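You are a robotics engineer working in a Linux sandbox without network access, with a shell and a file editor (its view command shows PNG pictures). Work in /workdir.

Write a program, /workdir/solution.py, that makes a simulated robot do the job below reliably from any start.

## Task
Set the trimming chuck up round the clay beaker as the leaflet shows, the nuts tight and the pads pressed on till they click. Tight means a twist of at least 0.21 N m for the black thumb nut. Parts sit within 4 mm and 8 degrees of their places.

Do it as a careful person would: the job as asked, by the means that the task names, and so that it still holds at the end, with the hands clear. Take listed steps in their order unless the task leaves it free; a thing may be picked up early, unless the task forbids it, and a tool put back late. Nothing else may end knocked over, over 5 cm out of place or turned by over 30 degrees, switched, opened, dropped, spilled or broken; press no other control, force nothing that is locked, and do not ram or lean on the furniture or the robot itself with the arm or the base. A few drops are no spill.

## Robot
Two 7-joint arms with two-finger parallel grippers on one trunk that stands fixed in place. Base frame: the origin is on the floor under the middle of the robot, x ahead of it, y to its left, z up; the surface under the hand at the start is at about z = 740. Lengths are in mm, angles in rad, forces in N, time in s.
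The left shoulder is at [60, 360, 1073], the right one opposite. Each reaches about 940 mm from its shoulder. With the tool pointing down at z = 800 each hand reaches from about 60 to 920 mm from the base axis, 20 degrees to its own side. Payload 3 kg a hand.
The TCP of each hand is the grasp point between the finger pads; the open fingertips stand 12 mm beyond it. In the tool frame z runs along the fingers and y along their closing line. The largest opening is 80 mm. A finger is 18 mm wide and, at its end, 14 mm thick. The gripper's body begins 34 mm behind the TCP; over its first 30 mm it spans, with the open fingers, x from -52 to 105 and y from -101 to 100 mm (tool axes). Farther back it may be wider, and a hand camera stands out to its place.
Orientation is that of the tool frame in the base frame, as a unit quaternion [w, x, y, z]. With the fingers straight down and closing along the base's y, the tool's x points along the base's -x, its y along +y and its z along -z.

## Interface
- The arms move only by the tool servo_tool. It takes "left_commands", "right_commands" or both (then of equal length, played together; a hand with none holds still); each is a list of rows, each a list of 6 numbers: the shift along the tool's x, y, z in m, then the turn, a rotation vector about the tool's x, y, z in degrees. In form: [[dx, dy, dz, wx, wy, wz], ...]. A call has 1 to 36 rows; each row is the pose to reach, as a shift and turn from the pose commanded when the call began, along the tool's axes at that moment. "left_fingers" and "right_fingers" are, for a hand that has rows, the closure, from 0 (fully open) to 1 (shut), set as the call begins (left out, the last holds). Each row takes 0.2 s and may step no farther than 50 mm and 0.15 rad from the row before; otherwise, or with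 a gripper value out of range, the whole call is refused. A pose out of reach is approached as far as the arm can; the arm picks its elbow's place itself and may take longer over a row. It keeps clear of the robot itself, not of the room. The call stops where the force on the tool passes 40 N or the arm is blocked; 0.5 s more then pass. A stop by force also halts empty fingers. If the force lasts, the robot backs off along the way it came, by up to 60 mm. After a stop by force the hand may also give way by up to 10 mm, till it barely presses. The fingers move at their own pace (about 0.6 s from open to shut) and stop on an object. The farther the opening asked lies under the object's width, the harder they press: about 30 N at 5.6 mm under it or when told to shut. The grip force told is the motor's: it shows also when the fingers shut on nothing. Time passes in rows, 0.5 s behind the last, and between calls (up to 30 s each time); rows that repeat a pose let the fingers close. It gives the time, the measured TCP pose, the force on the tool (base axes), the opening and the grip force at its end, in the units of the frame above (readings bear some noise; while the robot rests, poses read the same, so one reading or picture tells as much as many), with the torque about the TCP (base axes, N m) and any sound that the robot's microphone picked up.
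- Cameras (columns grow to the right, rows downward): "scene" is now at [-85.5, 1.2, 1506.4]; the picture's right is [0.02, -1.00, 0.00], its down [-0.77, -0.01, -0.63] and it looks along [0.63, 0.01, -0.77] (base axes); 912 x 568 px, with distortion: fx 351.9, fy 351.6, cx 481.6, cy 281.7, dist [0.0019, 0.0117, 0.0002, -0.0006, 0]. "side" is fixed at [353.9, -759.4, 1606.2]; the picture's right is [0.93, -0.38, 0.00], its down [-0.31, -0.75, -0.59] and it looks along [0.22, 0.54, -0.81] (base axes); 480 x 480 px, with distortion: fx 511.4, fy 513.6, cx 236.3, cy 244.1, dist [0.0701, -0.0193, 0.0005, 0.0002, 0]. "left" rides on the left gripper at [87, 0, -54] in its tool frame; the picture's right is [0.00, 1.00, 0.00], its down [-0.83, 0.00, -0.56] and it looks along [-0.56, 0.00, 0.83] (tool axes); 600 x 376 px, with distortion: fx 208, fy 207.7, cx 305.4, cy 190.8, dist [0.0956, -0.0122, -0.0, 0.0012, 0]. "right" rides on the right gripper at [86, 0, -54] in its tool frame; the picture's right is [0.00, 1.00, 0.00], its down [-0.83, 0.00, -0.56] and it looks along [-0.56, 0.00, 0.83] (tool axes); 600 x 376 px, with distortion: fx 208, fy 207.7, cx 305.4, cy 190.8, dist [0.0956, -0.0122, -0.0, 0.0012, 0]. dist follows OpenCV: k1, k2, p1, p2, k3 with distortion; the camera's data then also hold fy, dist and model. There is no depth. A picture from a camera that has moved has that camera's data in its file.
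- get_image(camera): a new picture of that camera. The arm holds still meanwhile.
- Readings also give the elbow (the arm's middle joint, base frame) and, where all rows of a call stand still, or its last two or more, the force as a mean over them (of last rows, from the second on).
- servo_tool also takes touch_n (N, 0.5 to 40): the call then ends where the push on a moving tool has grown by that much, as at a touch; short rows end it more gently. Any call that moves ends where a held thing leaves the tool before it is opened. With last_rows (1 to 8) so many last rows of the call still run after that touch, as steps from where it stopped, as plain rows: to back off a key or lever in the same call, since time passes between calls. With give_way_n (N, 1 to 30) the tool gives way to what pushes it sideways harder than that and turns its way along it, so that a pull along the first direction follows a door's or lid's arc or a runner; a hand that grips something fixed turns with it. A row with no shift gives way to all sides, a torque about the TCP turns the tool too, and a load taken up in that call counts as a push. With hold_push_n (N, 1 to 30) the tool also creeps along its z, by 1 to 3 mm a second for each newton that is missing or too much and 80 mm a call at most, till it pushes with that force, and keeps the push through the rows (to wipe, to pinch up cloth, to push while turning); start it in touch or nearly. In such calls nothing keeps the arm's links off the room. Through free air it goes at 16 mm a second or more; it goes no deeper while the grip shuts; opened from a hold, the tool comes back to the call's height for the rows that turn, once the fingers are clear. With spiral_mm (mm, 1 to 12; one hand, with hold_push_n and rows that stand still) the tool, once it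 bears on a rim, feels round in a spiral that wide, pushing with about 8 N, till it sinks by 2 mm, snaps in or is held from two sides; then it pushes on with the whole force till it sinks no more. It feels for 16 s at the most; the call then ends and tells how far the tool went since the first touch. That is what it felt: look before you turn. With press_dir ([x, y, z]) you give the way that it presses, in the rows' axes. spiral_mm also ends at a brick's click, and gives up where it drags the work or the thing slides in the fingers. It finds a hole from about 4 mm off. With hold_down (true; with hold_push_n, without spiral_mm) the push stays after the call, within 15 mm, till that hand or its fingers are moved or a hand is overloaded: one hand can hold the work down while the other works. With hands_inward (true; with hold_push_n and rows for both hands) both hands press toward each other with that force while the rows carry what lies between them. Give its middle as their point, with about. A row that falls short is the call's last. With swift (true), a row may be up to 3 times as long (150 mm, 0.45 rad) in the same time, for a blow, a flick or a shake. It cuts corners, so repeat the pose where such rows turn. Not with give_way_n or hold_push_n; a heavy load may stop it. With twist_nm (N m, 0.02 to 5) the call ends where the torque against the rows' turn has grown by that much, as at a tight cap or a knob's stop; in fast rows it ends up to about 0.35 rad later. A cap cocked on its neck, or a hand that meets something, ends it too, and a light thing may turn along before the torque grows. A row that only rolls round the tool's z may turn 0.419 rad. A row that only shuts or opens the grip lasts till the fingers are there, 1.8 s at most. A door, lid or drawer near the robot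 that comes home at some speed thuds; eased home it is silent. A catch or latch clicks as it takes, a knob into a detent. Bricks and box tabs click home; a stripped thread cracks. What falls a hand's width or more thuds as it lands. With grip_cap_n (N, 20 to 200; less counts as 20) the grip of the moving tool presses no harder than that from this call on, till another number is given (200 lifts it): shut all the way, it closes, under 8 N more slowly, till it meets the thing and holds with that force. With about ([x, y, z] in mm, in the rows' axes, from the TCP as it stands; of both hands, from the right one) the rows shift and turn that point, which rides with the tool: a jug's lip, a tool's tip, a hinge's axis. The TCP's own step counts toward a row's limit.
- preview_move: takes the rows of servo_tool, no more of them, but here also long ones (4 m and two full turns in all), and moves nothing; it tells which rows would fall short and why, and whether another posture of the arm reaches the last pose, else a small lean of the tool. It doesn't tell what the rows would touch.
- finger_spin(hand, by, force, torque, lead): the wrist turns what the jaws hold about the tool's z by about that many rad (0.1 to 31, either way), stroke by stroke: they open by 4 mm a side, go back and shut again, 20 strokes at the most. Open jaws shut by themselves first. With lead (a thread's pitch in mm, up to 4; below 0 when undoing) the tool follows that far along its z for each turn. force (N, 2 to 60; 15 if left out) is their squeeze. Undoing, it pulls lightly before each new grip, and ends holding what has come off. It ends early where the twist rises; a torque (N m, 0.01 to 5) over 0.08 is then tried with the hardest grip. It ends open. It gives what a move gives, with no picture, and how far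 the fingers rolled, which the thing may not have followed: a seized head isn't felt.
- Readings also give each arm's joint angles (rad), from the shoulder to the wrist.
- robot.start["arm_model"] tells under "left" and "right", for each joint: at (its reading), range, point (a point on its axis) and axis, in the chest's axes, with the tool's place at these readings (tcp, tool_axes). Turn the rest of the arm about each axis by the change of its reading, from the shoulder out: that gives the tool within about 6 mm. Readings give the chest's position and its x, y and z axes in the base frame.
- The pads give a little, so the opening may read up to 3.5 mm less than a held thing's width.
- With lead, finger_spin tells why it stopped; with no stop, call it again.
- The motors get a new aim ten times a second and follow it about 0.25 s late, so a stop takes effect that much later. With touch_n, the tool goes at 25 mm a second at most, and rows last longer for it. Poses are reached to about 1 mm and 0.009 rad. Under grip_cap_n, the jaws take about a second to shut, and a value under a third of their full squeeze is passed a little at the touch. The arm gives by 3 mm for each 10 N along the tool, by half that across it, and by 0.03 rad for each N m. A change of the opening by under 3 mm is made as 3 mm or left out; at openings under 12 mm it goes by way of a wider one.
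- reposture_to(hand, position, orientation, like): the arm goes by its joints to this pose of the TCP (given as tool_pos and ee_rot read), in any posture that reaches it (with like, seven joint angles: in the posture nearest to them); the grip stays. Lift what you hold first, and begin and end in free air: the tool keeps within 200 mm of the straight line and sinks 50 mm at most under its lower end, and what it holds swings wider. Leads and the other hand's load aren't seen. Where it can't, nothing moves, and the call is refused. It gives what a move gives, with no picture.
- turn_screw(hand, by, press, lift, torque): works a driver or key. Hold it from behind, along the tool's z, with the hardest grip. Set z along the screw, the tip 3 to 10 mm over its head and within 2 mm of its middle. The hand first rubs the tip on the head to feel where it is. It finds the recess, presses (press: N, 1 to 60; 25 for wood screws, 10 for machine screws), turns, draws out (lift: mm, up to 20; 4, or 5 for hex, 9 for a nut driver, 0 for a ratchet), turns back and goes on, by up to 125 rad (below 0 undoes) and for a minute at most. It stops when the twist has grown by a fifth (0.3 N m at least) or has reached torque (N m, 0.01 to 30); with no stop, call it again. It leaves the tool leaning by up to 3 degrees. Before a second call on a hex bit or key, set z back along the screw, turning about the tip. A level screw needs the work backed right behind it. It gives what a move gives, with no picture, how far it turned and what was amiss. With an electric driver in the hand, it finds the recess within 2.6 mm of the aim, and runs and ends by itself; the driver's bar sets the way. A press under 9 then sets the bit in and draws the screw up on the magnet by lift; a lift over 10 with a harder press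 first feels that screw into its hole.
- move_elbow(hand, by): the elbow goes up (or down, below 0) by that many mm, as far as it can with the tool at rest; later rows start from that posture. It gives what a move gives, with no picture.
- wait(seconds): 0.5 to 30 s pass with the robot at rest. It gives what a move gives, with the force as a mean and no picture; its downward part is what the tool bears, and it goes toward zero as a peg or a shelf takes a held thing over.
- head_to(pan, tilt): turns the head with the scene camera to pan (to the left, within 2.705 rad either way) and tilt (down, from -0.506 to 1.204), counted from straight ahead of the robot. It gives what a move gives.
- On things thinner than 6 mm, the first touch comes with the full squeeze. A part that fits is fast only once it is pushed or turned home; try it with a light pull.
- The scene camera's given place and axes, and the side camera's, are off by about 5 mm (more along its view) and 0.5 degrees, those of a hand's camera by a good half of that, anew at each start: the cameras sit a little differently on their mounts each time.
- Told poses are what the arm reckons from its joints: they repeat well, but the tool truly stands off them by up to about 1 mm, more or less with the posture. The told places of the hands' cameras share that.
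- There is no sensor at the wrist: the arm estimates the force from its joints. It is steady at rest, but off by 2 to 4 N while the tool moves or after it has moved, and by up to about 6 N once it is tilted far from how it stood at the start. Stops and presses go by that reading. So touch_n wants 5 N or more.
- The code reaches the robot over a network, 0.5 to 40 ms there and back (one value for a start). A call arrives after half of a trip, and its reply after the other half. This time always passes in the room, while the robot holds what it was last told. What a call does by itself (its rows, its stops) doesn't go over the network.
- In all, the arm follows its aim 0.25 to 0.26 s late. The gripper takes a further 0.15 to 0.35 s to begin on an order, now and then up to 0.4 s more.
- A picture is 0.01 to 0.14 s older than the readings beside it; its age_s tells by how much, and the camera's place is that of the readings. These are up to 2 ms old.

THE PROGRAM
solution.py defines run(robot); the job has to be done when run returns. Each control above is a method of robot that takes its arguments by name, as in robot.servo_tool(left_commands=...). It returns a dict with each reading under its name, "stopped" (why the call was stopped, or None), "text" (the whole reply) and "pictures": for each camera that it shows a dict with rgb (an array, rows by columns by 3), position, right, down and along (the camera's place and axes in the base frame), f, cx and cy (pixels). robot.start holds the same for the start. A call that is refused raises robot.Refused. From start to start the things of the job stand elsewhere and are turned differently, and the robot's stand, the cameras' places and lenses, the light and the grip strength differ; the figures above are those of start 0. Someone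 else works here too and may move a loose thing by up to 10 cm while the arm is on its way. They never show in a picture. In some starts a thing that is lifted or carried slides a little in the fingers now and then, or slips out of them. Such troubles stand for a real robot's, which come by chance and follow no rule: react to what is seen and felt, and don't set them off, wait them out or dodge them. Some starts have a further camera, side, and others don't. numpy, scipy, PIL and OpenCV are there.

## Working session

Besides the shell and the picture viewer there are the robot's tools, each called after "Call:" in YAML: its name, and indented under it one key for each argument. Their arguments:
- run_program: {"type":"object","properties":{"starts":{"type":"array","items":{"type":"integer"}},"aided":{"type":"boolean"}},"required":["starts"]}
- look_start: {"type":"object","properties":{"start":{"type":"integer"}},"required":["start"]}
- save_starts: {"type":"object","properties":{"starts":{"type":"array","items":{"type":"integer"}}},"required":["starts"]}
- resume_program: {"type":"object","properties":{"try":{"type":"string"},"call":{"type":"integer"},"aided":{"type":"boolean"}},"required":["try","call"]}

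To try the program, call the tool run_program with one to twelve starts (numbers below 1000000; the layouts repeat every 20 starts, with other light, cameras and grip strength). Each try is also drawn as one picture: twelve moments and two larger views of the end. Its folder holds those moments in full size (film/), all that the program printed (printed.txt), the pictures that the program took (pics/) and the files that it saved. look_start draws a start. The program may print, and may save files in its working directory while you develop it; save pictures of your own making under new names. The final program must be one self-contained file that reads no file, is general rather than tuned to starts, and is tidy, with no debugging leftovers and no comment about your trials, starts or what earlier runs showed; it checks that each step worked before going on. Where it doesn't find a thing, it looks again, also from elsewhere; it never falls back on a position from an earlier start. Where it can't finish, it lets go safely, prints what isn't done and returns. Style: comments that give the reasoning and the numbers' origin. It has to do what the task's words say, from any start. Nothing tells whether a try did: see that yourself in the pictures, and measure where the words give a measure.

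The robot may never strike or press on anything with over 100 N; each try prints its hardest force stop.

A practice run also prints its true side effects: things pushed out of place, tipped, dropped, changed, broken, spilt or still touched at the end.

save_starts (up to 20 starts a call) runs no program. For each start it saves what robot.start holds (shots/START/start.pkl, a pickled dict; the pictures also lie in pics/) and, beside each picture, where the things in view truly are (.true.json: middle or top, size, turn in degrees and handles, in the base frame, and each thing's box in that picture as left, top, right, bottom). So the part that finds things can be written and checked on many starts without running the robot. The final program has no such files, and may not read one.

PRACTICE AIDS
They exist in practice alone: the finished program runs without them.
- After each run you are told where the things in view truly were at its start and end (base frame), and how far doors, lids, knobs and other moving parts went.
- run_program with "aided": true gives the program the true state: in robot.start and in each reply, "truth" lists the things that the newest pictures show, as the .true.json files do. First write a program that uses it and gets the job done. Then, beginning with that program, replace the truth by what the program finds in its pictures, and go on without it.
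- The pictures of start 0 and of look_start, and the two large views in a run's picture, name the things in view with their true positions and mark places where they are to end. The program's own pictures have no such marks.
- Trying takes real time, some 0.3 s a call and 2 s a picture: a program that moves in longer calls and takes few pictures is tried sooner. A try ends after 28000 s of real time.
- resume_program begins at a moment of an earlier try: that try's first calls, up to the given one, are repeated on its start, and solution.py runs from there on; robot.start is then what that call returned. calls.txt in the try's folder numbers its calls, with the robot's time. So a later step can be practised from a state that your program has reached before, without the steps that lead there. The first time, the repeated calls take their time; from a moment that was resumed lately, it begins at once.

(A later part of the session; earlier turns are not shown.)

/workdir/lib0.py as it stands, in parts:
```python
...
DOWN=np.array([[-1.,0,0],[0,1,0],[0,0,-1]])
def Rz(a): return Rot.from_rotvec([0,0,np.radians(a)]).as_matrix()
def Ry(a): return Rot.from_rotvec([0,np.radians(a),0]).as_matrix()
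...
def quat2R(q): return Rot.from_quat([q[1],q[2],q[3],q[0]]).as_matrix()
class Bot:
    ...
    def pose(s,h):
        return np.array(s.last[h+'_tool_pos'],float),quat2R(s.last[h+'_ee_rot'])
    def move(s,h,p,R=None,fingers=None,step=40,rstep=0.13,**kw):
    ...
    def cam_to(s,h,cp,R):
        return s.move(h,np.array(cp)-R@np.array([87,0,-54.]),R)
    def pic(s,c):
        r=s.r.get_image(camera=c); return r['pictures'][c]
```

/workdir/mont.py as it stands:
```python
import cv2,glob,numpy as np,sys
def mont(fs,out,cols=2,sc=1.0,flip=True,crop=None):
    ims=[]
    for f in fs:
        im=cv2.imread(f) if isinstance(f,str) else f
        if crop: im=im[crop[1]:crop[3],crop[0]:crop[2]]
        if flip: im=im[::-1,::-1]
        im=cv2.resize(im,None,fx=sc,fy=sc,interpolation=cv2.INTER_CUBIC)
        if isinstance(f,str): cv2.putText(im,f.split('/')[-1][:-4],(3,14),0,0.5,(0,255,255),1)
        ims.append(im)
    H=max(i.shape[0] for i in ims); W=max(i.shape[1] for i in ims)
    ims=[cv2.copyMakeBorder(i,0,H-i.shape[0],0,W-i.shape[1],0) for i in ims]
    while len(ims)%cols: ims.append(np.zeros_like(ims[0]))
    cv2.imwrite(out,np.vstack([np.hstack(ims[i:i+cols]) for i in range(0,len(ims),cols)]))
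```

Call:
run_program:
  starts: [6]
  aided: true

```text
start 6: the program ran to its end; ended at 19 s after 17 calls; force stops 0; side effects: none; picture: runs/005_start6/film.png
truly, at the start (base frame, mm): chuck plate middle [715.0, -25.0, 789.0], turned -90.0 degrees; chuck jaw middle [802.0, 147.0, 761.0], turned -159.0 degrees; nylon washer middle [730.0, -195.0, 766.0], turned -90.0 degrees; steel chuck post middle [805.0, -215.0, 787.0], turned -90.0 degrees; chuck jaw middle [711.0, 260.0, 761.0], turned -170.0 degrees; nylon washer middle [730.0, -245.0, 766.0], turned -90.0 degrees; steel chuck post middle [805.0, -270.0, 787.0], turned -90.0 degrees; chuck jaw middle [781.0, 313.0, 761.0], turned 171.0 degrees; nylon washer middle [730.0, -295.0, 766.0], turned -90.0 degrees; steel chuck post middle [805.0, -325.0, 787.0], turned -90.0 degrees; cork mat middle [610.0, 186.0, 758.0], turned 101.0 degrees; wooden centring cone middle [563.0, 336.0, 771.0], turned -97.0 degrees; upturned clay beaker middle [658.0, 382.0, 784.0], turned -107.0 degrees; brass trimming spinner middle [570.0, 60.0, 762.0], turned -90.0 degrees; black thumb nut middle [557.0, -125.0, 760.0], turned 56.0 degrees; rubber pad middle [564.0, -29.0, 765.0], turned 180.0 degrees
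truly, at the end (base frame, mm): chuck plate middle [715.0, -25.0, 789.0], turned -90.0 degrees; chuck jaw middle [802.0, 147.0, 761.0], turned -159.0 degrees; nylon washer middle [730.0, -195.0, 766.0], turned -90.0 degrees; steel chuck post middle [805.0, -215.0, 787.0], turned -90.0 degrees; chuck jaw middle [711.0, 260.0, 761.0], turned -170.0 degrees; nylon washer middle [730.0, -245.0, 766.0], turned -90.0 degrees; steel chuck post middle [805.0, -270.0, 787.0], turned -90.0 degrees; chuck jaw middle [781.0, 313.0, 761.0], turned 171.0 degrees; nylon washer middle [730.0, -295.0, 766.0], turned -90.0 degrees; steel chuck post middle [805.0, -325.0, 787.0], turned -90.0 degrees; cork mat middle [610.0, 186.0, 758.0], turned 101.0 degrees; wooden centring cone middle [563.0, 336.0, 771.0], turned -97.0 degrees; upturned clay beaker middle [658.0, 382.0, 784.0], turned -107.0 degrees; brass trimming spinner middle [570.0, 60.0, 762.0], turned -90.0 degrees; black thumb nut middle [557.0, -125.0, 760.0], turned 56.0 degrees; rubber pad middle [564.0, -29.0, 765.0], turned 180.0 degrees
599, -0.031, 1.004, 0.052]
right to [ 656.  -350.   864.3] at [ 656.1 -350.1  864.8] rot err 0.18 None [] [0.016, 0.653, -0.003, 1.618, 0.01, 1.307, 0.009]
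[('chuck plate', [715.0, -25.0, 789.0], 0), ('chuck jaw', [802.0, 147.0, 761.0], 0), ('nylon washer', [730.0, -195.0, 766.0], 0), ('steel chuck post', [805.0, -215.0, 787.0], 0), ('chuck jaw', [711.0, 260.0, 761.0], 0), ('nylon washer', [730.0, -245.0, 766.0], 0), ('steel chuck post', [805.0, -270.0, 787.0], 0), ('chuck jaw', [781.0, 313.0, 761.0], 0), ('nylon washer', [730.0, -295.0, 766.0], 0), ('steel chuck post', [805.0, -325.0, 787.0], 0), ('cork mat', [610.0, 186.0, 758.0], 0), ('wooden centring cone', [563.0, 336.0, 771.0], 0), ('upturned clay beaker', [658.0, 382.0, 784.0], 0), ('brass trimming spinner', [570.0, 60.0, 762.0], 0), ('black thumb nut', [557.0, -125.0, 760.0], 0), ('rubber pad', [564.0, -29.0, 765.0], 0)]
right to [ 520 -420  820] at [ 519.2 -420.5  820.3] rot err 0.34 None [] [-0.086, 0.262, -0.04, 2.519, 0.024, 0.36, -0.143]
[('chuck plate', [715.0, -25.0, 789.0], 0), ('chuck jaw', [802.0, 147.0, 761.0], 0), ('nylon washer', [730.0, -195.0, 766.0], 0), ('steel chuck post', [805.0, -215.0, 787.0], 0), ('chuck jaw', [711.0, 260.0, 761.0], 0), ('nylon washer', [730.0, -245.0, 766.0], 0), ('steel chuck post', [805.0, -270.0, 787.0], 0), ('chuck jaw', [781.0, 313.0, 761.0], 0), ('nylon washer', [730.0, -295.0, 766.0], 0), ('steel chuck post', [805.0, -325.0, 787.0], 0), ('cork mat', [610.0, 186.0, 758.0], 0), ('wooden centring cone', [563.0, 336.0, 771.0], 0), ('upturned clay beaker', [658.0, 382.0, 784.0], 0), ('brass trimming spinner', [570.0, 60.0, 762.0], 0), ('black thumb nut', [557.0, -125.0, 760.0], 0), ('rubber pad', [564.0, -29.0, 765.0], 0)]
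right to [ 500 -350 1050] at [ 501.  -349.1 1049.6] rot err 0.41 None [] [0.002, -0.295, 0.024, 2.449, 0.002, 0.988, 0.021]
right to [ 500 -100 1100] at [ 500.4 -100.1 1100.5] rot err 0.0 None [] [0.197, -0.136, 0.325, 2.142, 0.047, 1.131, 0.497]
left to [ 486.4  104.1 1185.2] at [ 486.3  104.1 1185.8] rot err 0.26 None [] [0.99, -0.473, -0.576, 2.388, 0.747, 0.831, -1.524]
right to [ 500 -100 1100] at [ 500.3 -100.1 1100.2] rot err 0.5 None [] [0.291, -0.133, 0.23, 2.143, 0.044, 1.129, -1.072]
right to [ 500 -100 1100] at [ 500.1 -100.5 1099.9] rot err 0.57 None [] [0.248, -0.136, 0.276, 2.145, 0.035, 1.126, -0.269]
right to [ 500 -100 1100] at [ 500.2  -99.5 1099.6] rot err 0.36 None [] [0.204, -0.133, 0.316, 2.14, 0.049, 1.133, 0.499]
```

```bash
cd /workdir; ls runs runs/*start6/pics; cat runs/*start6/printed.txt | cut -c1-900
```

```text
runs:
002_start1
003_start0
004_start0
005_start6

runs/005_start6/pics:
000_left.json
000_left.png
000_right.json
000_right.png
000_scene.json
000_scene.png
000_side.json
000_side.png
003_right.json
003_right.png
005_right.json
005_right.png
011_left.json
011_left.png
013_left.json
013_left.png
016_left.json
016_left.png
017_right.json
017_right.png
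019_left.json
019_left.png
020_right.json
020_right.png
16 {'name': 'chuck plate', 'centre': [715.0, -25.0, 789.0], 'size': [240.0, 240.0, 74.0], 'yaw': -90.0, 'tilt': 0, 'foot_top_z': [752.0, 825.0]}
left to [ 450  350 1050] at [ 449.6  349.4 1049.3] rot err 0.26 None [] [0.096, -0.463, -0.066, 2.599, -0.031, 1.004, 0.052]
right to [ 656.  -350.   864.3] at [ 656.1 -350.1  864.8] rot err 0.18 None [] [0.016, 0.653, -0.003, 1.618, 0.01, 1.307, 0.009]
[('chuck plate', [715.0, -25.0, 789.0], 0), ('chuck jaw', [802.0, 147.0, 761.0], 0), ('nylon washer', [730.0, -195.0, 766.0], 0), ('steel chuck post', [805.0, -215.0, 787.0], 0), ('chuck jaw', [711.0, 260.0, 761.0], 0), ('nylon washer', [730.0, -245.0, 766.0], 0), ('steel chuck post', [805.0, -270.0, 787.0], 0), ('chuck jaw', [781.0, 313.0, 761.0], 0), ('nylon washer', [730.0, -295.0, 766.0], 0), ('steel chuck post', [805.0, -325.0, 787.0], 0), ('cork mat', [610.0, 186.0, 758.0], 0), ('wooden centring cone', [563.0, 336.0, 771.0], 0), ('upturned clay beaker', [658.0, 382.0, 784.0], 0), ('brass trimming spinner', [570.0, 60.0, 762.0], 0), ('black thumb nut', [557.0, -125.0, 760.0], 0), ('rubber pad', [564.0, -29.0, 765.0], 0)]
right to [ 520 -420  820] at [ 519.2 -420.5  820.3] rot err 0.34 None [] [-0.086, 0.262, -0.04, 2.519, 0.024, 0.36, -0.143]
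[('chuck plate', [715.0, -25.0, 789.0], 0), ('chuck jaw', [802.0, 147.0, 761.0], 0), ('nylon washer', [730.0, -195.0, 766.0], 0), ('steel chuck post', [805.0, -215.0, 787.0], 0), ('chuck jaw', [711.0, 260.0, 761.0], 0), ('nylon washer', [730.0, -245.0, 766.0], 0), ('steel chuck post', [805.0, -270.0, 787.0], 0), ('chuck jaw', [781.0, 313.0, 761.0], 0), ('nylon washer', [730.0, -295.0, 766.0], 0), ('steel chuck post', [805.0, -325.0, 787.0], 0), ('cork mat', [610.0, 186.0, 758.0], 0), ('wooden centring cone', [563.0, 336.0, 771.0], 0), ('upturned clay beaker', [658.0, 382.0, 784.0], 0), ('brass trimming spinner', [570.0, 60.0, 762.0], 0), ('black thumb nut', [557.0, -125.0, 760.0], 0), ('rubber pad', [564.0, -29.0, 765.0], 0)]
right to [ 500 -350 1050] at [ 501.  -349.1 1049.6] rot err 0.41 None [] [0.002, -0.295, 0.024, 2.449, 0.002, 0.988, 0.021]
right to [ 500 -100 1100] at [ 500.4 -100.1 1100.5] rot err 0.0 None [] [0.197, -0.136, 0.325, 2.142, 0.047, 1.131, 0.497]
left to [ 486.4  104.1 1185.2] at [ 486.3  104.1 1185.8] rot err 0.26 None [] [0.99, -0.473, -0.576, 2.388, 0.747, 0.831, -1.524]
right to [ 500 -100 1100] at [ 500.3 -100.1 1100.2] rot err 0.5 None [] [0.291, -0.133, 0.23, 2.143, 0.044, 1.129, -1.072]
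right to [ 500 -100 1100] at [ 500.1 -100.5 1099.9] rot err 0.57 None [] [0.248, -0.136, 0.276, 2.145, 0.035, 1.126, -0.269]
right to [ 500 -100 1100] at [ 500.2  -99.5 1099.6] rot err 0.36 None [] [0.204, -0.133, 0.316, 2.14, 0.049, 1.133, 0.499]
```

```bash
cd /workdir; python3 -c "
from mont import *
d='runs/005_start6/pics/'
mont([d+x+'.png' for x in ['011_left','013_left','016_left','020_right','003_right','005_right']],'tmp/a.png',2,1.3)
"
```

```text
(no output)
```

View /workdir/tmp/a.png

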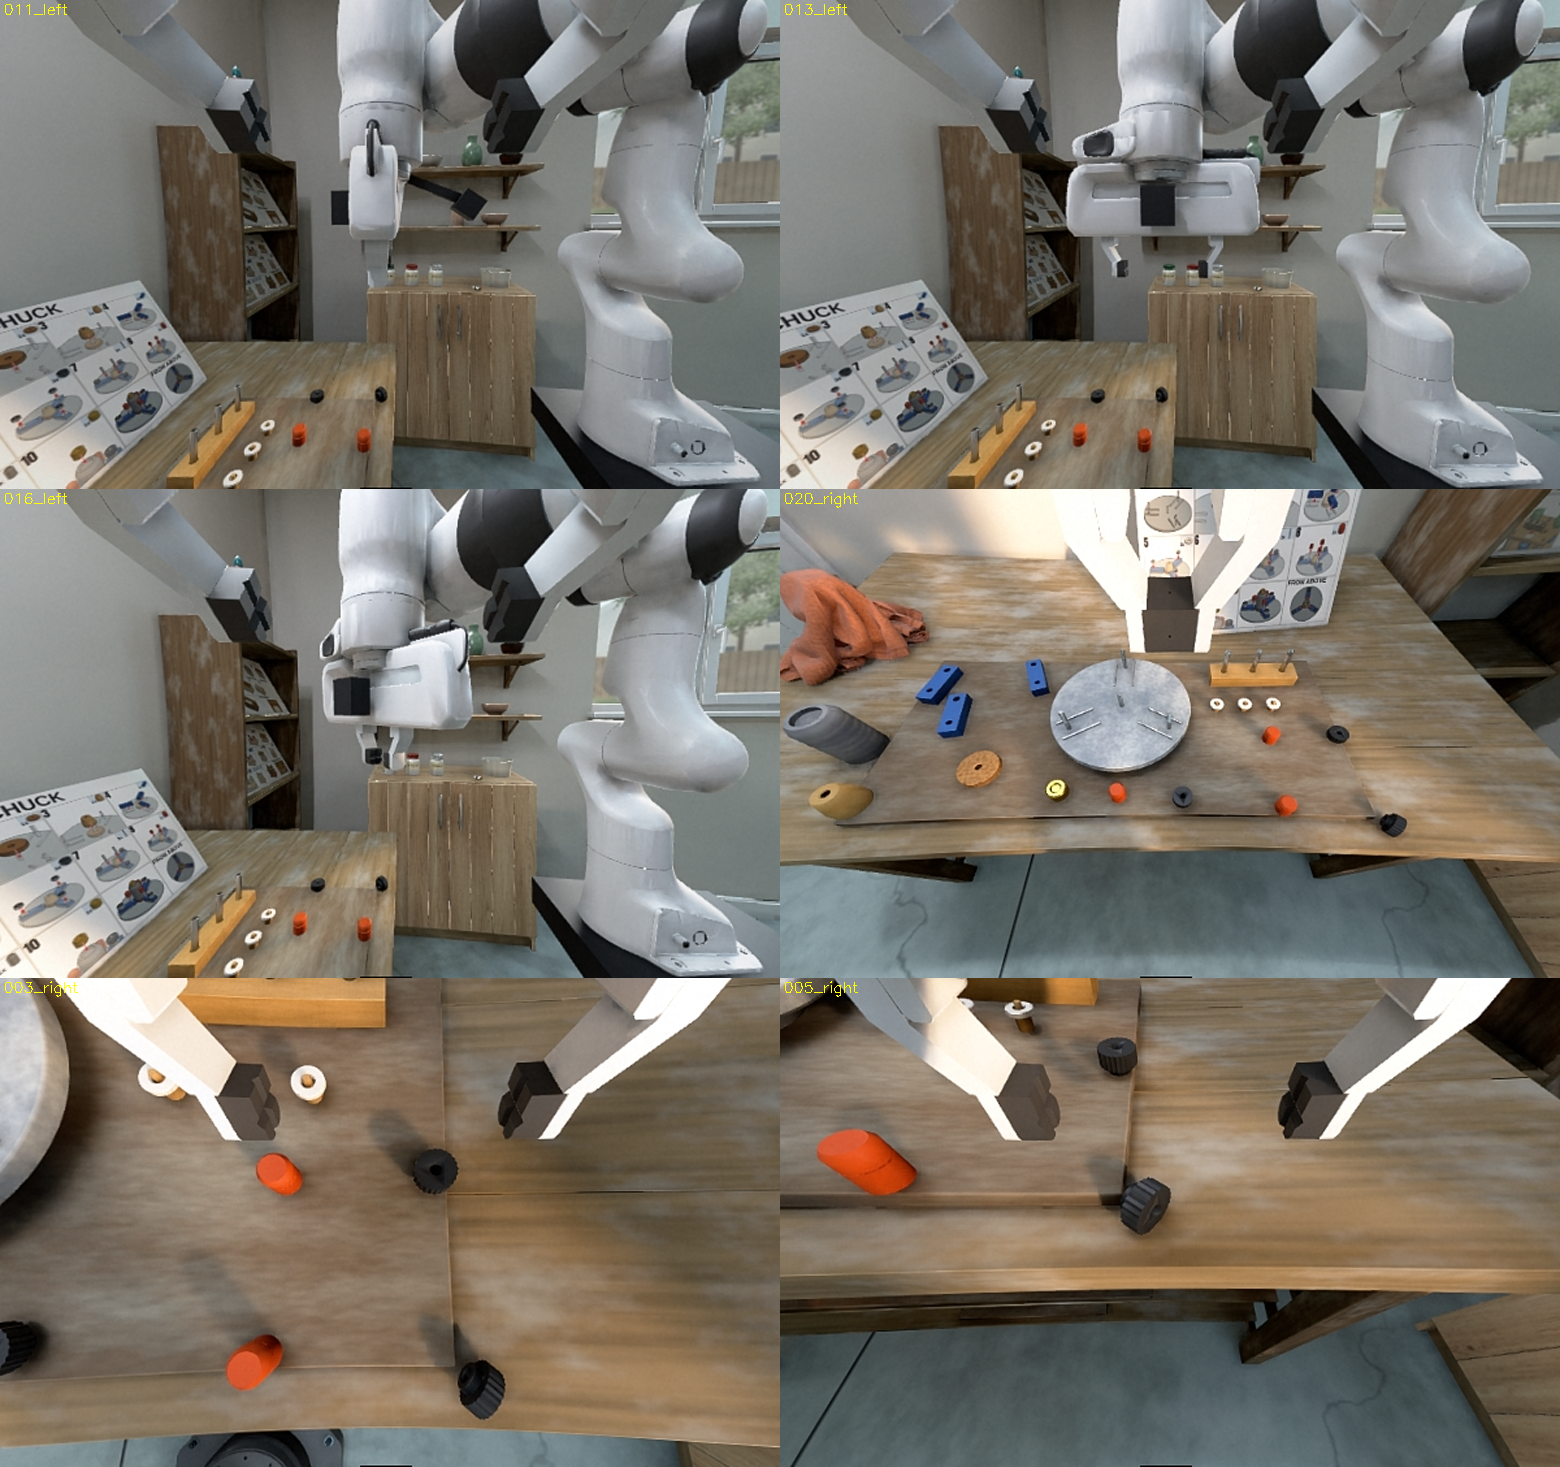

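```bash
cd /workdir; cat > meas.py <<'EOF'
import numpy as np, cv2, json
from scipy.spatial.transform import Rotation as Rot
class Cam:
    def __init__(s,f):
        j=json.load(open(f[:-4]+'.json')); s.im=cv2.imread(f)
        s.p=np.array(j['position']); R=np.array([j['right'],j['down'],j['along']]).T
        u,_,v=np.linalg.svd(R); s.R=u@v
        s.K=np.array([[j['f'],0,j['cx']],[0,j['fy'],j['cy']],[0,0,1]]); s.d=np.array(j['dist'],float)
    def proj(s,P):
        Q=(np.asarray(P,float).reshape(-1,3)-s.p)@s.R
        return cv2.projectPoints(Q,np.zeros(3),np.zeros(3),s.K,s.d)[0][:,0]
    def ray(s,uv):
        n=cv2.undistortPointsIter(np.asarray(uv,float).reshape(-1,1,2),s.K,s.d,None,None,(3,50,1e-9))[:,0]
        return np.c_[n,np.ones(len(n))]@s.R.T
    def onz(s,uv,z):
        d=s.ray(uv); return s.p+d*((z-s.p[2])/d[:,2])[:,None]
    def ortho(s,o,ex,ey,xr,yr,sc=4,grid=10):
        xs=np.arange(xr[0],xr[1],1/sc); ys=np.arange(yr[1],yr[0],-1/sc)
        X,Y=np.meshgrid(xs,ys)
        P=np.array(o)+X[...,None]*np.array(ex)+Y[...,None]*np.array(ey)
        uv=s.proj(P).reshape(X.shape+(2,)).astype(np.float32)
        im=cv2.remap(s.im,uv[...,0],uv[...,1],cv2.INTER_CUBIC)
        if grid:
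            ov=im.copy()
            for x in range(int(np.ceil(xr[0]/grid))*grid,int(xr[1]),grid):
                c=int((x-xr[0])*sc); cv2.line(ov,(c,0),(c,im.shape[0]),(0,255,0),1)
            for y in range(int(np.ceil(yr[0]/grid))*grid,int(yr[1]),grid):
                c=int((yr[1]-y)*sc); cv2.line(ov,(0,c),(im.shape[1],c),(0,255,0),1)
            im=cv2.addWeighted(im,0.75,ov,0.25,0)
            for x in range(int(np.ceil(xr[0]/grid/2))*grid*2,int(xr[1]),grid*2):
                cv2.putText(im,str(x),(int((x-xr[0])*sc)-8,10),0,0.35,(0,255,255),1)
            for y in range(int(np.ceil(yr[0]/grid/2))*grid*2,int(yr[1]),grid*2):
                cv2.putText(im,str(y),(0,int((yr[1]-y)*sc)+3),0,0.35,(0,255,255),1)
        return im
EOF
python3 -c "
from meas import *
d='runs/005_start6/pics/'
a=Cam(d+'011_left.png').ortho([500.4,-100.1,1100.5],[-1,0,0],[0,0,1],(-120,130),(-30,240),3)
b=Cam(d+'013_left.png').ortho([500.4,-100.1,1100.5],[-1,0,0],[0,0,1],(-125,125),(-30,240),3)
c=cv2.imread(d+'017_right.png')[::-1,::-1][40:160,220:370]
e=cv2.imread('runs/004_start0/pics/003_left.png')[::-1,::-1][40:160,110:260]
f=np.hstack([cv2.resize(x,None,fx=5,fy=5,interpolation=cv2.INTER_CUBIC) for x in (c,e)])
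cv2.imwrite('tmp/a.png',np.vstack([np.hstack([a,b]),f]))
"
```

```text
(no output)
```

View /workdir/tmp/a.png

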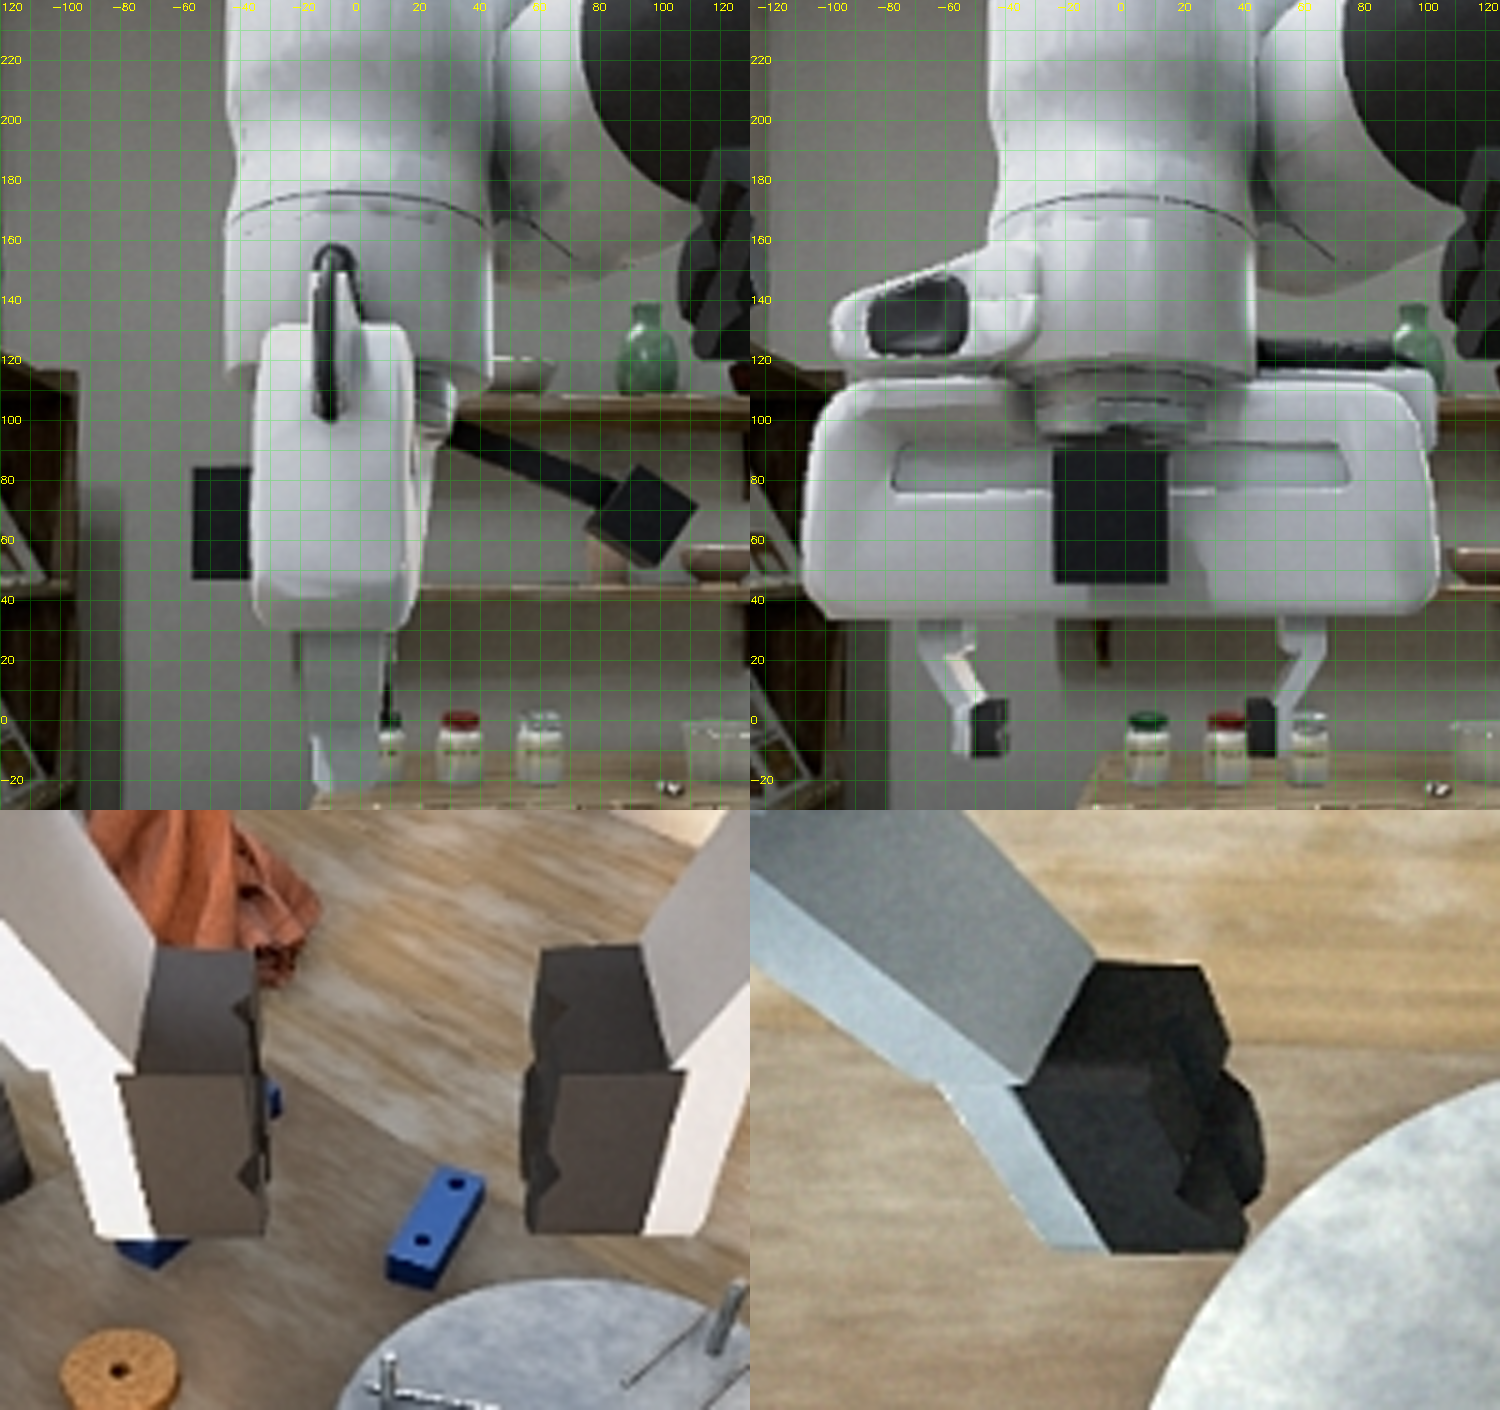

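```bash
cd /workdir
cat > fit0.py <<'EOF'
from meas import *
from scipy.optimize import least_squares
from scipy.ndimage import map_coordinates
d='runs/004_start0/pics/'
cams=[Cam(d+x+'.png') for x in ['003_left','006_left','008_left','010_left']]
ims=[]
for c,z in zip(cams[:2],(780,780)):
    ims.append(c.ortho([565,-75,z],[0,-1,0],[1,0,0],(-130,130),(-130,130),3))
a=cams[2].ortho([565-50,-75+86.6,780],[0,-1,0],[0,0,1],(-25,25),(-10,55),8,grid=5)
b=cams[3].ortho([665,-75,780],[0,-1,0],[0,0,1],(-25,25),(-10,55),8,grid=5)
c=cams[1].ortho([565,-75,780],[0,-1,0],[0,0,1],(-25,25),(-10,55),8,grid=5)
e=np.hstack([a,b,c]); t=np.hstack(ims)
e=cv2.copyMakeBorder(e,0,0,0,t.shape[1]-e.shape[1],0)
cv2.imwrite('tmp/a.png',np.vstack([t,e]))
EOF
python3 fit0.py
```

```text
(no output)
```

View /workdir/tmp/a.png

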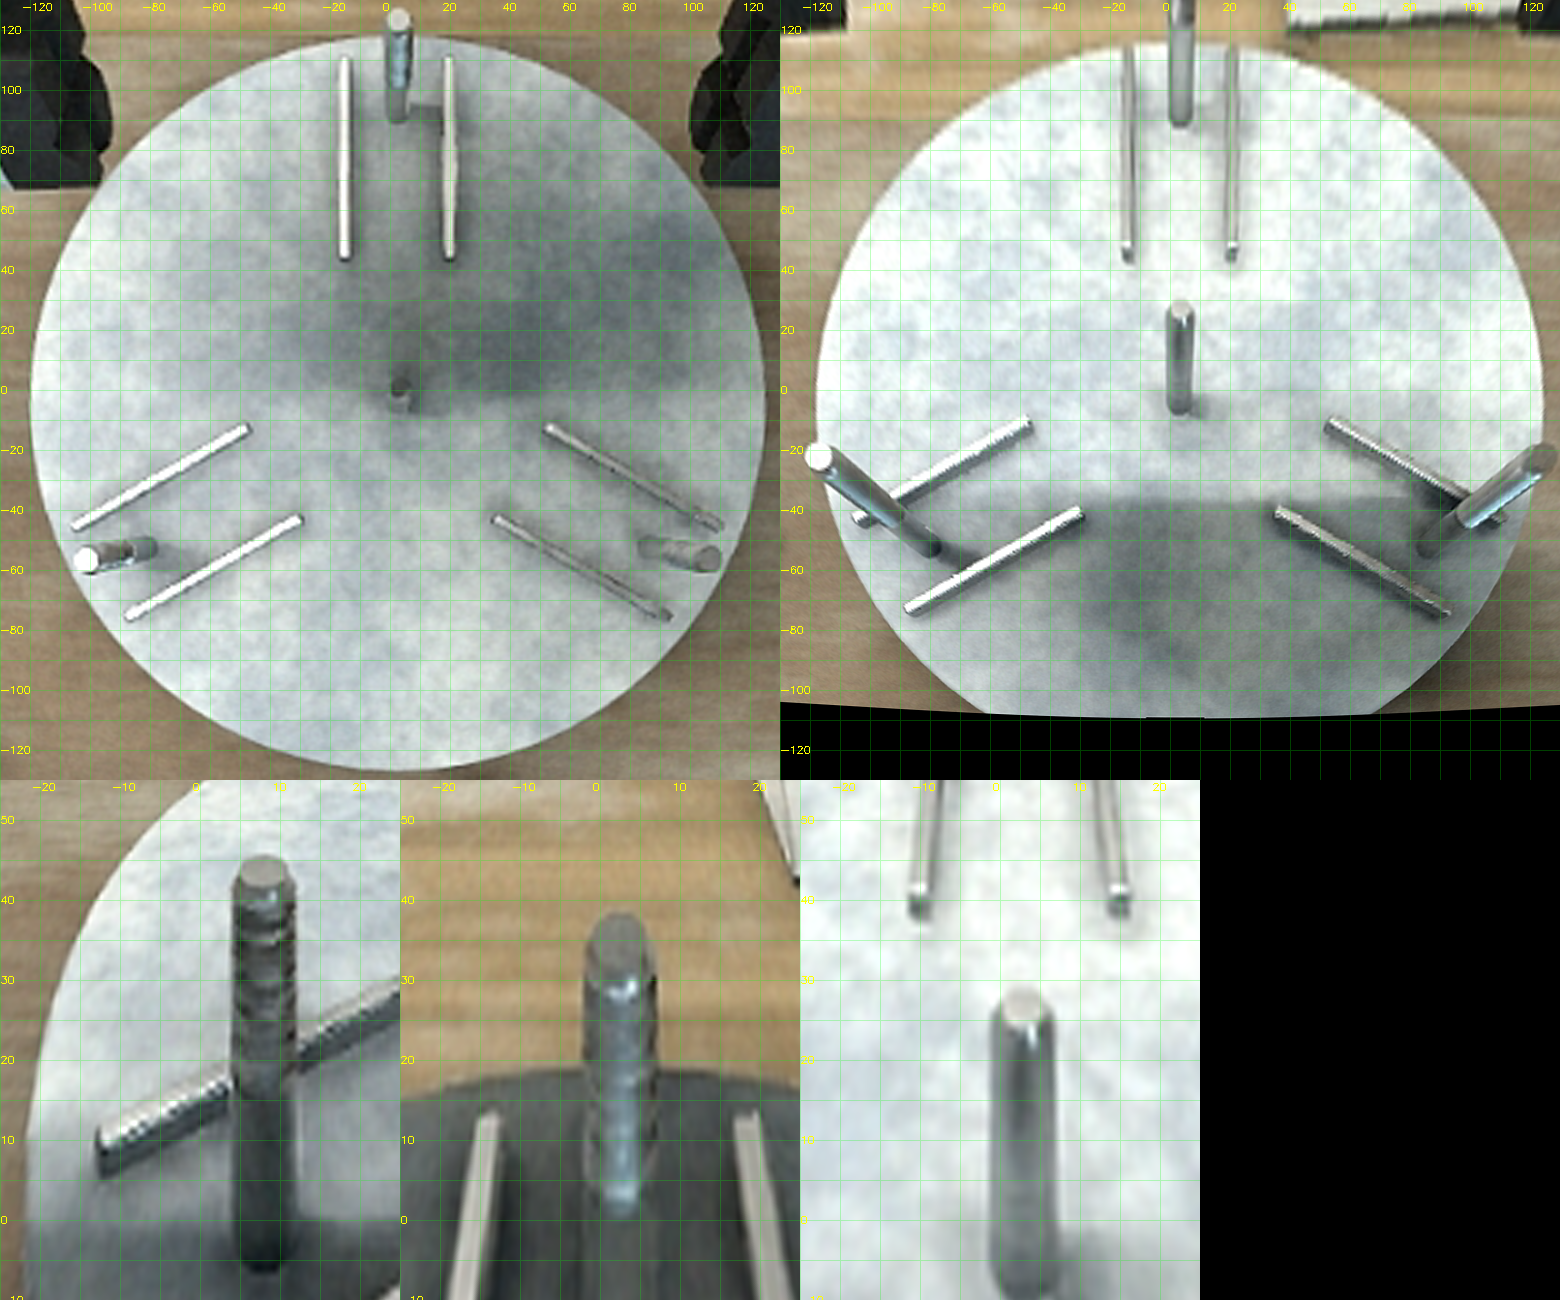

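```bash
cd /workdir; cat lib0.py > solution.py; cat >> solution.py <<'EOF'
import json
SH={'left':np.array([60,360.]),'right':np.array([60,-360.])}
def az(h,p): d=np.array(p[:2])-SH[h]; return np.degrees(np.arctan2(d[1],d[0]))
def onz(pic,uv,z):
    K=np.array([[pic['f'],0,pic['cx']],[0,pic['fy'],pic['cy']],[0,0,1]])
    n=cv2.undistortPoints(np.array(uv,float).reshape(-1,1,2),K,np.array(pic['dist']))[:,0]
    d=np.c_[n,np.ones(len(n))]@np.array([pic['right'],pic['down'],pic['along']])
    return pic['position']+d*((z-pic['position'][2])/d[:,2])[:,None]
def blobs(pic,kind,c):
    im=cv2.GaussianBlur(pic['rgb'],(0,0),1).astype(float)+5
    v,u=np.mgrid[:376,:600]
    P=onz(pic,np.c_[u.ravel(),v.ravel()],762).reshape(376,600,3)
    ok=(P[...,0]>c[0]-215)&(P[...,0]<c[0]+170)&(abs(P[...,1]-c[1]+200)<300)&(v<235)&(np.hypot(P[...,0]-c[0],P[...,1]-c[1])>130)
    med=np.median(im[ok],axis=0); l=np.log(im/med)
    m=(l[...,0]-l[...,1]>0.55) if kind=='pad' else ((l[...,0]<-0.45)&(l[...,2]-l[...,0]>0.2))
    m=cv2.morphologyEx((m&ok).astype(np.uint8),cv2.MORPH_CLOSE,np.ones((3,3)))
    m=cv2.morphologyEx(m,cv2.MORPH_OPEN,np.ones((7,7)))
    n,lab,st,ce=cv2.connectedComponentsWithStats(m)
    o=[i for i in np.argsort(-st[:,4]) if i and 70<st[i,4]<1500]
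    return [onz(pic,ce[i],762)[0] for i in o[:4]]
def run(robot):
    import builtins
    b=Bot(robot); log=[]
    P=builtins.print; globals()['print']=lambda *a:None
    def shot(h,tag,extra=None):
        p=b.pic(h); L=b.last
        log.append(dict(cam=h,tag=tag,extra=extra,pic=p,pos=L.get(h+'_tool_pos'),rot=L.get(h+'_ee_rot'),opening=L.get(h+'_opening'),q=L.get(h+'_joint angles')))
        return p
    T=robot.start['truth']; c=np.array(T[0]['centre'])
    park={'left':[330,480,1050],'right':[330,-480,1050]}
    for h in park: b.move(h,park[h],DOWN)
    shot('scene','scene')
    beaker=np.array([t['centre'] for t in T if 'beaker' in t['name']][0])
    for h,s in (('left',1),('right',-1)):
        for dy in (400,180):
            b.cam_to(h,[c[0]-110,c[1]+s*dy,1030],Ry(20)@DOWN); sp=shot(h,'survey')
        for dx,dy,yaw,f in ((0,20,0,0),(-10,-10,-70*s,0.5),(-10,0,40*s,0.9)):
            p=np.array([c[0]+dx,c[1]+s*dy,890])
            b.move(h,p,Rz(yaw)@DOWN,fingers=f); b.move(h,p,Rz(yaw)@DOWN); shot(h,'plate')
        if h=='left':
            items=[(t['name'],np.array(t['centre'])) for t in T if any(k in t['name'] for k in('jaw','mat','cone','beaker','spinner'))]
        else:
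            items=[(k,p) for k in ('pad','nut') for p in blobs(sp,k,c)]
            items+=[(t['name'],np.array(t['centre'])) for t in T if ('washer' in t['name'] or 'post' in t['name'])][2:4]
        items.sort(key=lambda i:s*i[1][1])
        for n,p in items:
            z=890 if np.hypot(*(p-beaker)[:2])<130 else 850
            a=az(h,p); d=p[:2]-SH[h]; r=np.hypot(*d); xy=SH[h]+d/r*min(r,770)
            cur=b.pose(h)[0]
            b.move(h,[*xy,890],Rz(a+35)@DOWN,fingers=0)
            b.move(h,[*xy,z],Rz(a+35)@DOWN); shot(h,n,p)
            b.move(h,[*xy,z],Rz(a-35)@DOWN); shot(h,n,p)
            b.move(h,[*xy,890],Rz(a-20)@DOWN)
        if h=='right':
            p=np.array([c[0]-50,c[1]-200,950.]); err=[]
            b.move(h,p,DOWN)
            for k in range(4):
                e=b.pose(h)[0]-p; err.append(e.round(1).tolist()); b.move(h,p,DOWN)
            P(len(items),err)
        b.move(h,[400,s*300,1000],DOWN); b.move(h,park[h],DOWN)
    pickle.dump(dict(log=log,truth=T,start={k:v for k,v in robot.start.items() if k!='pictures'}),open('data.pkl','wb'))
EOF
```

```text
(no output)
```

Call:
run_program:
  starts: [0,1]
  aided: true

```text
start 0: the program ran to its end; ended at 145 s after 128 calls; force stops 0; side effects: none; picture: runs/006_start0/film.png
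truly, at the start (base frame, mm): chuck plate middle [565.0, -75.0, 789.0], turned -90.0 degrees; chuck jaw middle [548.0, 126.0, 761.0], turned 54.0 degrees; nylon washer middle [580.0, -245.0, 766.0], turned -90.0 degrees; steel chuck post middle [655.0, -265.0, 787.0], turned -90.0 degrees; chuck jaw middle [571.0, 343.0, 749.0], turned -178.0 degrees; nylon washer middle [580.0, -295.0, 766.0], turned -90.0 degrees; steel chuck post middle [655.0, -320.0, 787.0], turned -90.0 degrees; chuck jaw middle [671.0, 225.0, 761.0], turned -135.0 degrees; nylon washer middle [580.0, -345.0, 766.0], turned -90.0 degrees; steel chuck post middle [655.0, -375.0, 787.0], turned -90.0 degrees; cork mat middle [435.0, 105.0, 758.0], turned -90.0 degrees; wooden centring cone middle [401.0, 200.0, 771.0], turned 47.0 degrees; upturned clay beaker middle [429.0, 346.0, 768.0], turned -174.0 degrees; brass trimming spinner middle [406.0, 37.0, 762.0], turned 111.0 degrees; black thumb nut middle [534.0, -256.0, 760.0], turned 126.0 degrees; rubber pad middle [417.0, -108.0, 765.0], turned 118.0 degrees
truly, at the end (base frame, mm): chuck plate middle [565.0, -75.0, 789.0], turned -90.0 degrees; chuck jaw middle [548.0, 126.0, 761.0], turned 54.0 degrees; nylon washer middle [580.0, -245.0, 766.0], turned -90.0 degrees; steel chuck post middle [655.0, -265.0, 787.0], turned -90.0 degrees; chuck jaw middle [571.0, 343.0, 749.0], turned -178.0 degrees; nylon washer middle [580.0, -295.0, 766.0], turned -90.0 degrees; steel chuck post middle [655.0, -320.0, 787.0], turned -90.0 degrees; chuck jaw middle [671.0, 225.0, 761.0], turned -135.0 degrees; nylon washer middle [580.0, -345.0, 766.0], turned -90.0 degrees; steel chuck post middle [655.0, -375.0, 787.0], turned -90.0 degrees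; cork mat middle [435.0, 105.0, 758.0], turned -90.0 degrees; wooden centring cone middle [401.0, 200.0, 771.0], turned 47.0 degrees; upturned clay beaker middle [429.0, 346.0, 768.0], turned -174.0 degrees; brass trimming spinner middle [406.0, 37.0, 762.0], turned 111.0 degrees; black thumb nut middle [534.0, -256.0, 760.0], turned 126.0 degrees; rubber pad middle [417.0, -108.0, 765.0], turned 118.0 degrees
8 [[-0.3, 0.4, 0.7], [-0.7, 0.1, -0.3], [1.1, 0.2, 0.1], [-0.1, 0.0, 0.1]]

start 1: the program ran to its end; ended at 147 s after 122 calls; force stops 0; side effects: none; picture: runs/006_start1/film.png
truly, at the start (base frame, mm): chuck plate middle [715.0, 25.0, 789.0], turned -90.0 degrees; chuck jaw middle [808.0, 222.0, 761.0], turned 66.0 degrees; nylon washer middle [730.0, -145.0, 766.0], turned -90.0 degrees; steel chuck post middle [805.0, -165.0, 787.0], turned -90.0 degrees; chuck jaw middle [676.0, 270.0, 761.0], turned 44.0 degrees; nylon washer middle [730.0, -195.0, 766.0], turned -90.0 degrees; steel chuck post middle [805.0, -220.0, 787.0], turned -90.0 degrees; chuck jaw middle [730.0, 403.0, 759.0], turned 32.0 degrees; nylon washer middle [730.0, -245.0, 766.0], turned -90.0 degrees; steel chuck post middle [805.0, -275.0, 787.0], turned -90.0 degrees; cork mat middle [585.0, 205.0, 758.0], turned -90.0 degrees; wooden centring cone middle [543.0, 307.0, 771.0], turned -45.0 degrees; upturned clay beaker middle [633.0, 386.0, 796.0], turned -32.0 degrees; brass trimming spinner middle [567.0, 91.0, 762.0], turned 8.0 degrees; black thumb nut middle [655.0, -145.0, 760.0], turned 90.0 degrees; rubber pad middle [569.0, -91.0, 765.0], turned -167.0 degrees
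truly, at the end (base frame, mm): chuck plate middle [715.0, 25.0, 789.0], turned -90.0 degrees; chuck jaw middle [808.0, 222.0, 761.0], turned 66.0 degrees; nylon washer middle [730.0, -145.0, 766.0], turned -90.0 degrees; steel chuck post middle [805.0, -165.0, 787.0], turned -90.0 degrees; chuck jaw middle [676.0, 270.0, 761.0], turned 44.0 degrees; nylon washer middle [730.0, -195.0, 766.0], turned -90.0 degrees; steel chuck post middle [805.0, -220.0, 787.0], turned -90.0 degrees; chuck jaw middle [730.0, 403.0, 759.0], turned 32.0 degrees; nylon washer middle [730.0, -245.0, 766.0], turned -90.0 degrees; steel chuck post middle [805.0, -275.0, 787.0], turned -90.0 degrees; cork mat middle [585.0, 205.0, 758.0], turned -90.0 degrees; wooden centring cone middle [543.0, 307.0, 771.0], turned -45.0 degrees; upturned clay beaker middle [633.0, 386.0, 796.0], turned -32.0 degrees; brass trimming spinner middle [567.0, 91.0, 762.0], turned 8.0 degrees; black thumb nut middle [655.0, -145.0, 760.0], turned 90.0 degrees; rubber pad middle [569.0, -91.0, 765.0], turned -167.0 degrees
7 [[1.0, 0.2, 0.6], [-0.2, 0.3, -0.7], [0.0, -0.3, 0.8], [0.2, -0.4, -0.3]]
```

```bash
cd /workdir; ls -la runs/*_start1/ | tail -12; df -h . | tail -1
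```

```text
runs/006_start1/:
total 28384
drwxr-xr-x 4 agent agent     4096 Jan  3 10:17 .
drwxr-xr-x 8 agent agent     4096 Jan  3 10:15 ..
-rw-r--r-- 1 agent agent     2574 Jan  1  1970 calls.txt
-rw-r--r-- 1 agent agent 27304260 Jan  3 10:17 data.pkl
drwxr-xr-x 2 agent agent     4096 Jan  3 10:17 film
-rw-r--r-- 1 agent agent  1721495 Jan  1  1970 film.png
drwxr-xr-x 2 agent agent     4096 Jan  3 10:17 pics
-rw-r--r-- 1 agent agent       76 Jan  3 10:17 printed.txt
-rw-r--r-- 1 agent agent     4932 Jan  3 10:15 solution.py
/dev/vda        252G  1.6G   80G   2% /
```

```bash
cd /workdir; python3 -c "
import pickle,numpy as np
from lib0 import *
np.set_printoptions(precision=2,suppress=True,linewidth=150)
for s in (0,1):
  d=pickle.load(open(f'runs/006_start{s}/data.pkl','rb'))
  for h in ('left','right'):
    o=[];w=[]
    for e in d['log']:
        if e['cam']!=h: continue
        p=e['pic']; R=quat2R(e['rot']); C=np.array([p['right'],p['down'],p['along']]).T
        o.append(R.T@(p['position']-e['pos'])); w.append(R.T@C)
    o=np.array(o); m=Rot.from_matrix(w).mean()
    print(s,h,o.mean(0),o.std(0),np.degrees((m.inv()*Rot.from_matrix(w)).as_rotvec()).std(0)); print(m.as_matrix().round(4).tolist())
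    print([e['opening'] for e in d['log'] if e['cam']==h][:8])
print(p.keys())
"; cat runs/006_start0/pics/00[4-9]*.json | head -c 600
```

```text
0 left [ 86.72  -0.31 -54.37] [0.15 0.18 0.16] [0.05 0.05 0.05]
[[-0.0003, -0.8267, -0.5626], [1.0, -0.0004, -0.0], [-0.0002, -0.5626, 0.8267]]
[80.0, 80.0, 80.0, 39.9, 8.0, 79.8, 79.8, 79.8]
0 right [ 85.9    0.44 -52.95] [0.13 0.17 0.14] [0.04 0.06 0.05]
[[-0.0005, -0.8266, -0.5628], [1.0, -0.0005, -0.0002], [-0.0002, -0.5628, 0.8266]]
[80.0, 80.0, 80.0, 39.9, 8.0, 79.6, 79.6, 79.6]
1 left [ 86.21  -0.28 -54.64] [0.19 0.18 0.18] [0.06 0.06 0.05]
[[-0.0003, -0.8273, -0.5617], [1.0, 0.0, -0.0005], [0.0004, -0.5617, 0.8273]]
[79.9, 79.9, 79.9, 39.9, 7.9, 79.9, 79.9, 79.9]
1 right [ 85.91   0.45 -52.97] [0.15 0.14 0.12] [0.04 0.05 0.06]
[[-0.0002, -0.8274, -0.5617], [1.0, -0.0002, -0.0001], [-0.0, -0.5617, 0.8274]]
[79.9, 79.9, 79.9, 39.9, 7.9, 79.9, 79.9, 79.9]
dict_keys(['position', 'right', 'down', 'along', 'f', 'cx', 'cy', 'fy', 'dist', 'model', 'age_s', 'rgb'])
{"position": [-85.5, 1.3, 1506.4], "right": [0.0159, -0.9999, 0.0], "down": [-0.7741, -0.0123, -0.6329], "along": [0.6328, 0.0101, -0.7742], "f": 351.9, "cx": 481.6, "cy": 281.7, "fy": 351.6, "dist": [0.0019, 0.0117, 0.0002, -0.0006, 0], "model": "radial", "age_s": 0.018}{"position": [454.9, 325.7, 1031.3], "right": [-0.0036, 1.0, -0.0059], "down": [0.9695, 0.005, 0.2454], "along": [0.2455, -0.0048, -0.9695], "f": 208.0, "cx": 305.4, "cy": 190.8, "fy": 207.7, "dist": [0.0956, -0.0122, -0.0, 0.0012, 0], "model": "radial", "age_s": 0.046}{"position": [455.4, 104.3, 1029.0], "right": [0.0021, 1.0
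```

```bash
cd /workdir; python3 -c "
from mont import *
import pickle
d=pickle.load(open('runs/006_start1/data.pkl','rb'))
L=d['log']; print([e['tag'].split()[-1] for e in L])
ims=[e['pic']['rgb'][...,::-1].copy() for e in L]
mont([ims[i] for i in (1,2,3,4,5,10,20,21,25,26,27,28)],'tmp/a.png',3,0.85)
"
```

```text
['scene', 'survey', 'survey', 'plate', 'plate', 'plate', 'spinner', 'spinner', 'mat', 'mat', 'jaw', 'jaw', 'jaw', 'jaw', 'cone', 'cone', 'beaker', 'beaker', 'jaw', 'jaw', 'survey', 'survey', 'plate', 'plate', 'plate', 'pad', 'pad', 'nut', 'nut', 'washer', 'washer', 'pad', 'pad', 'post', 'post', 'nut', 'nut', 'pad', 'pad']
```

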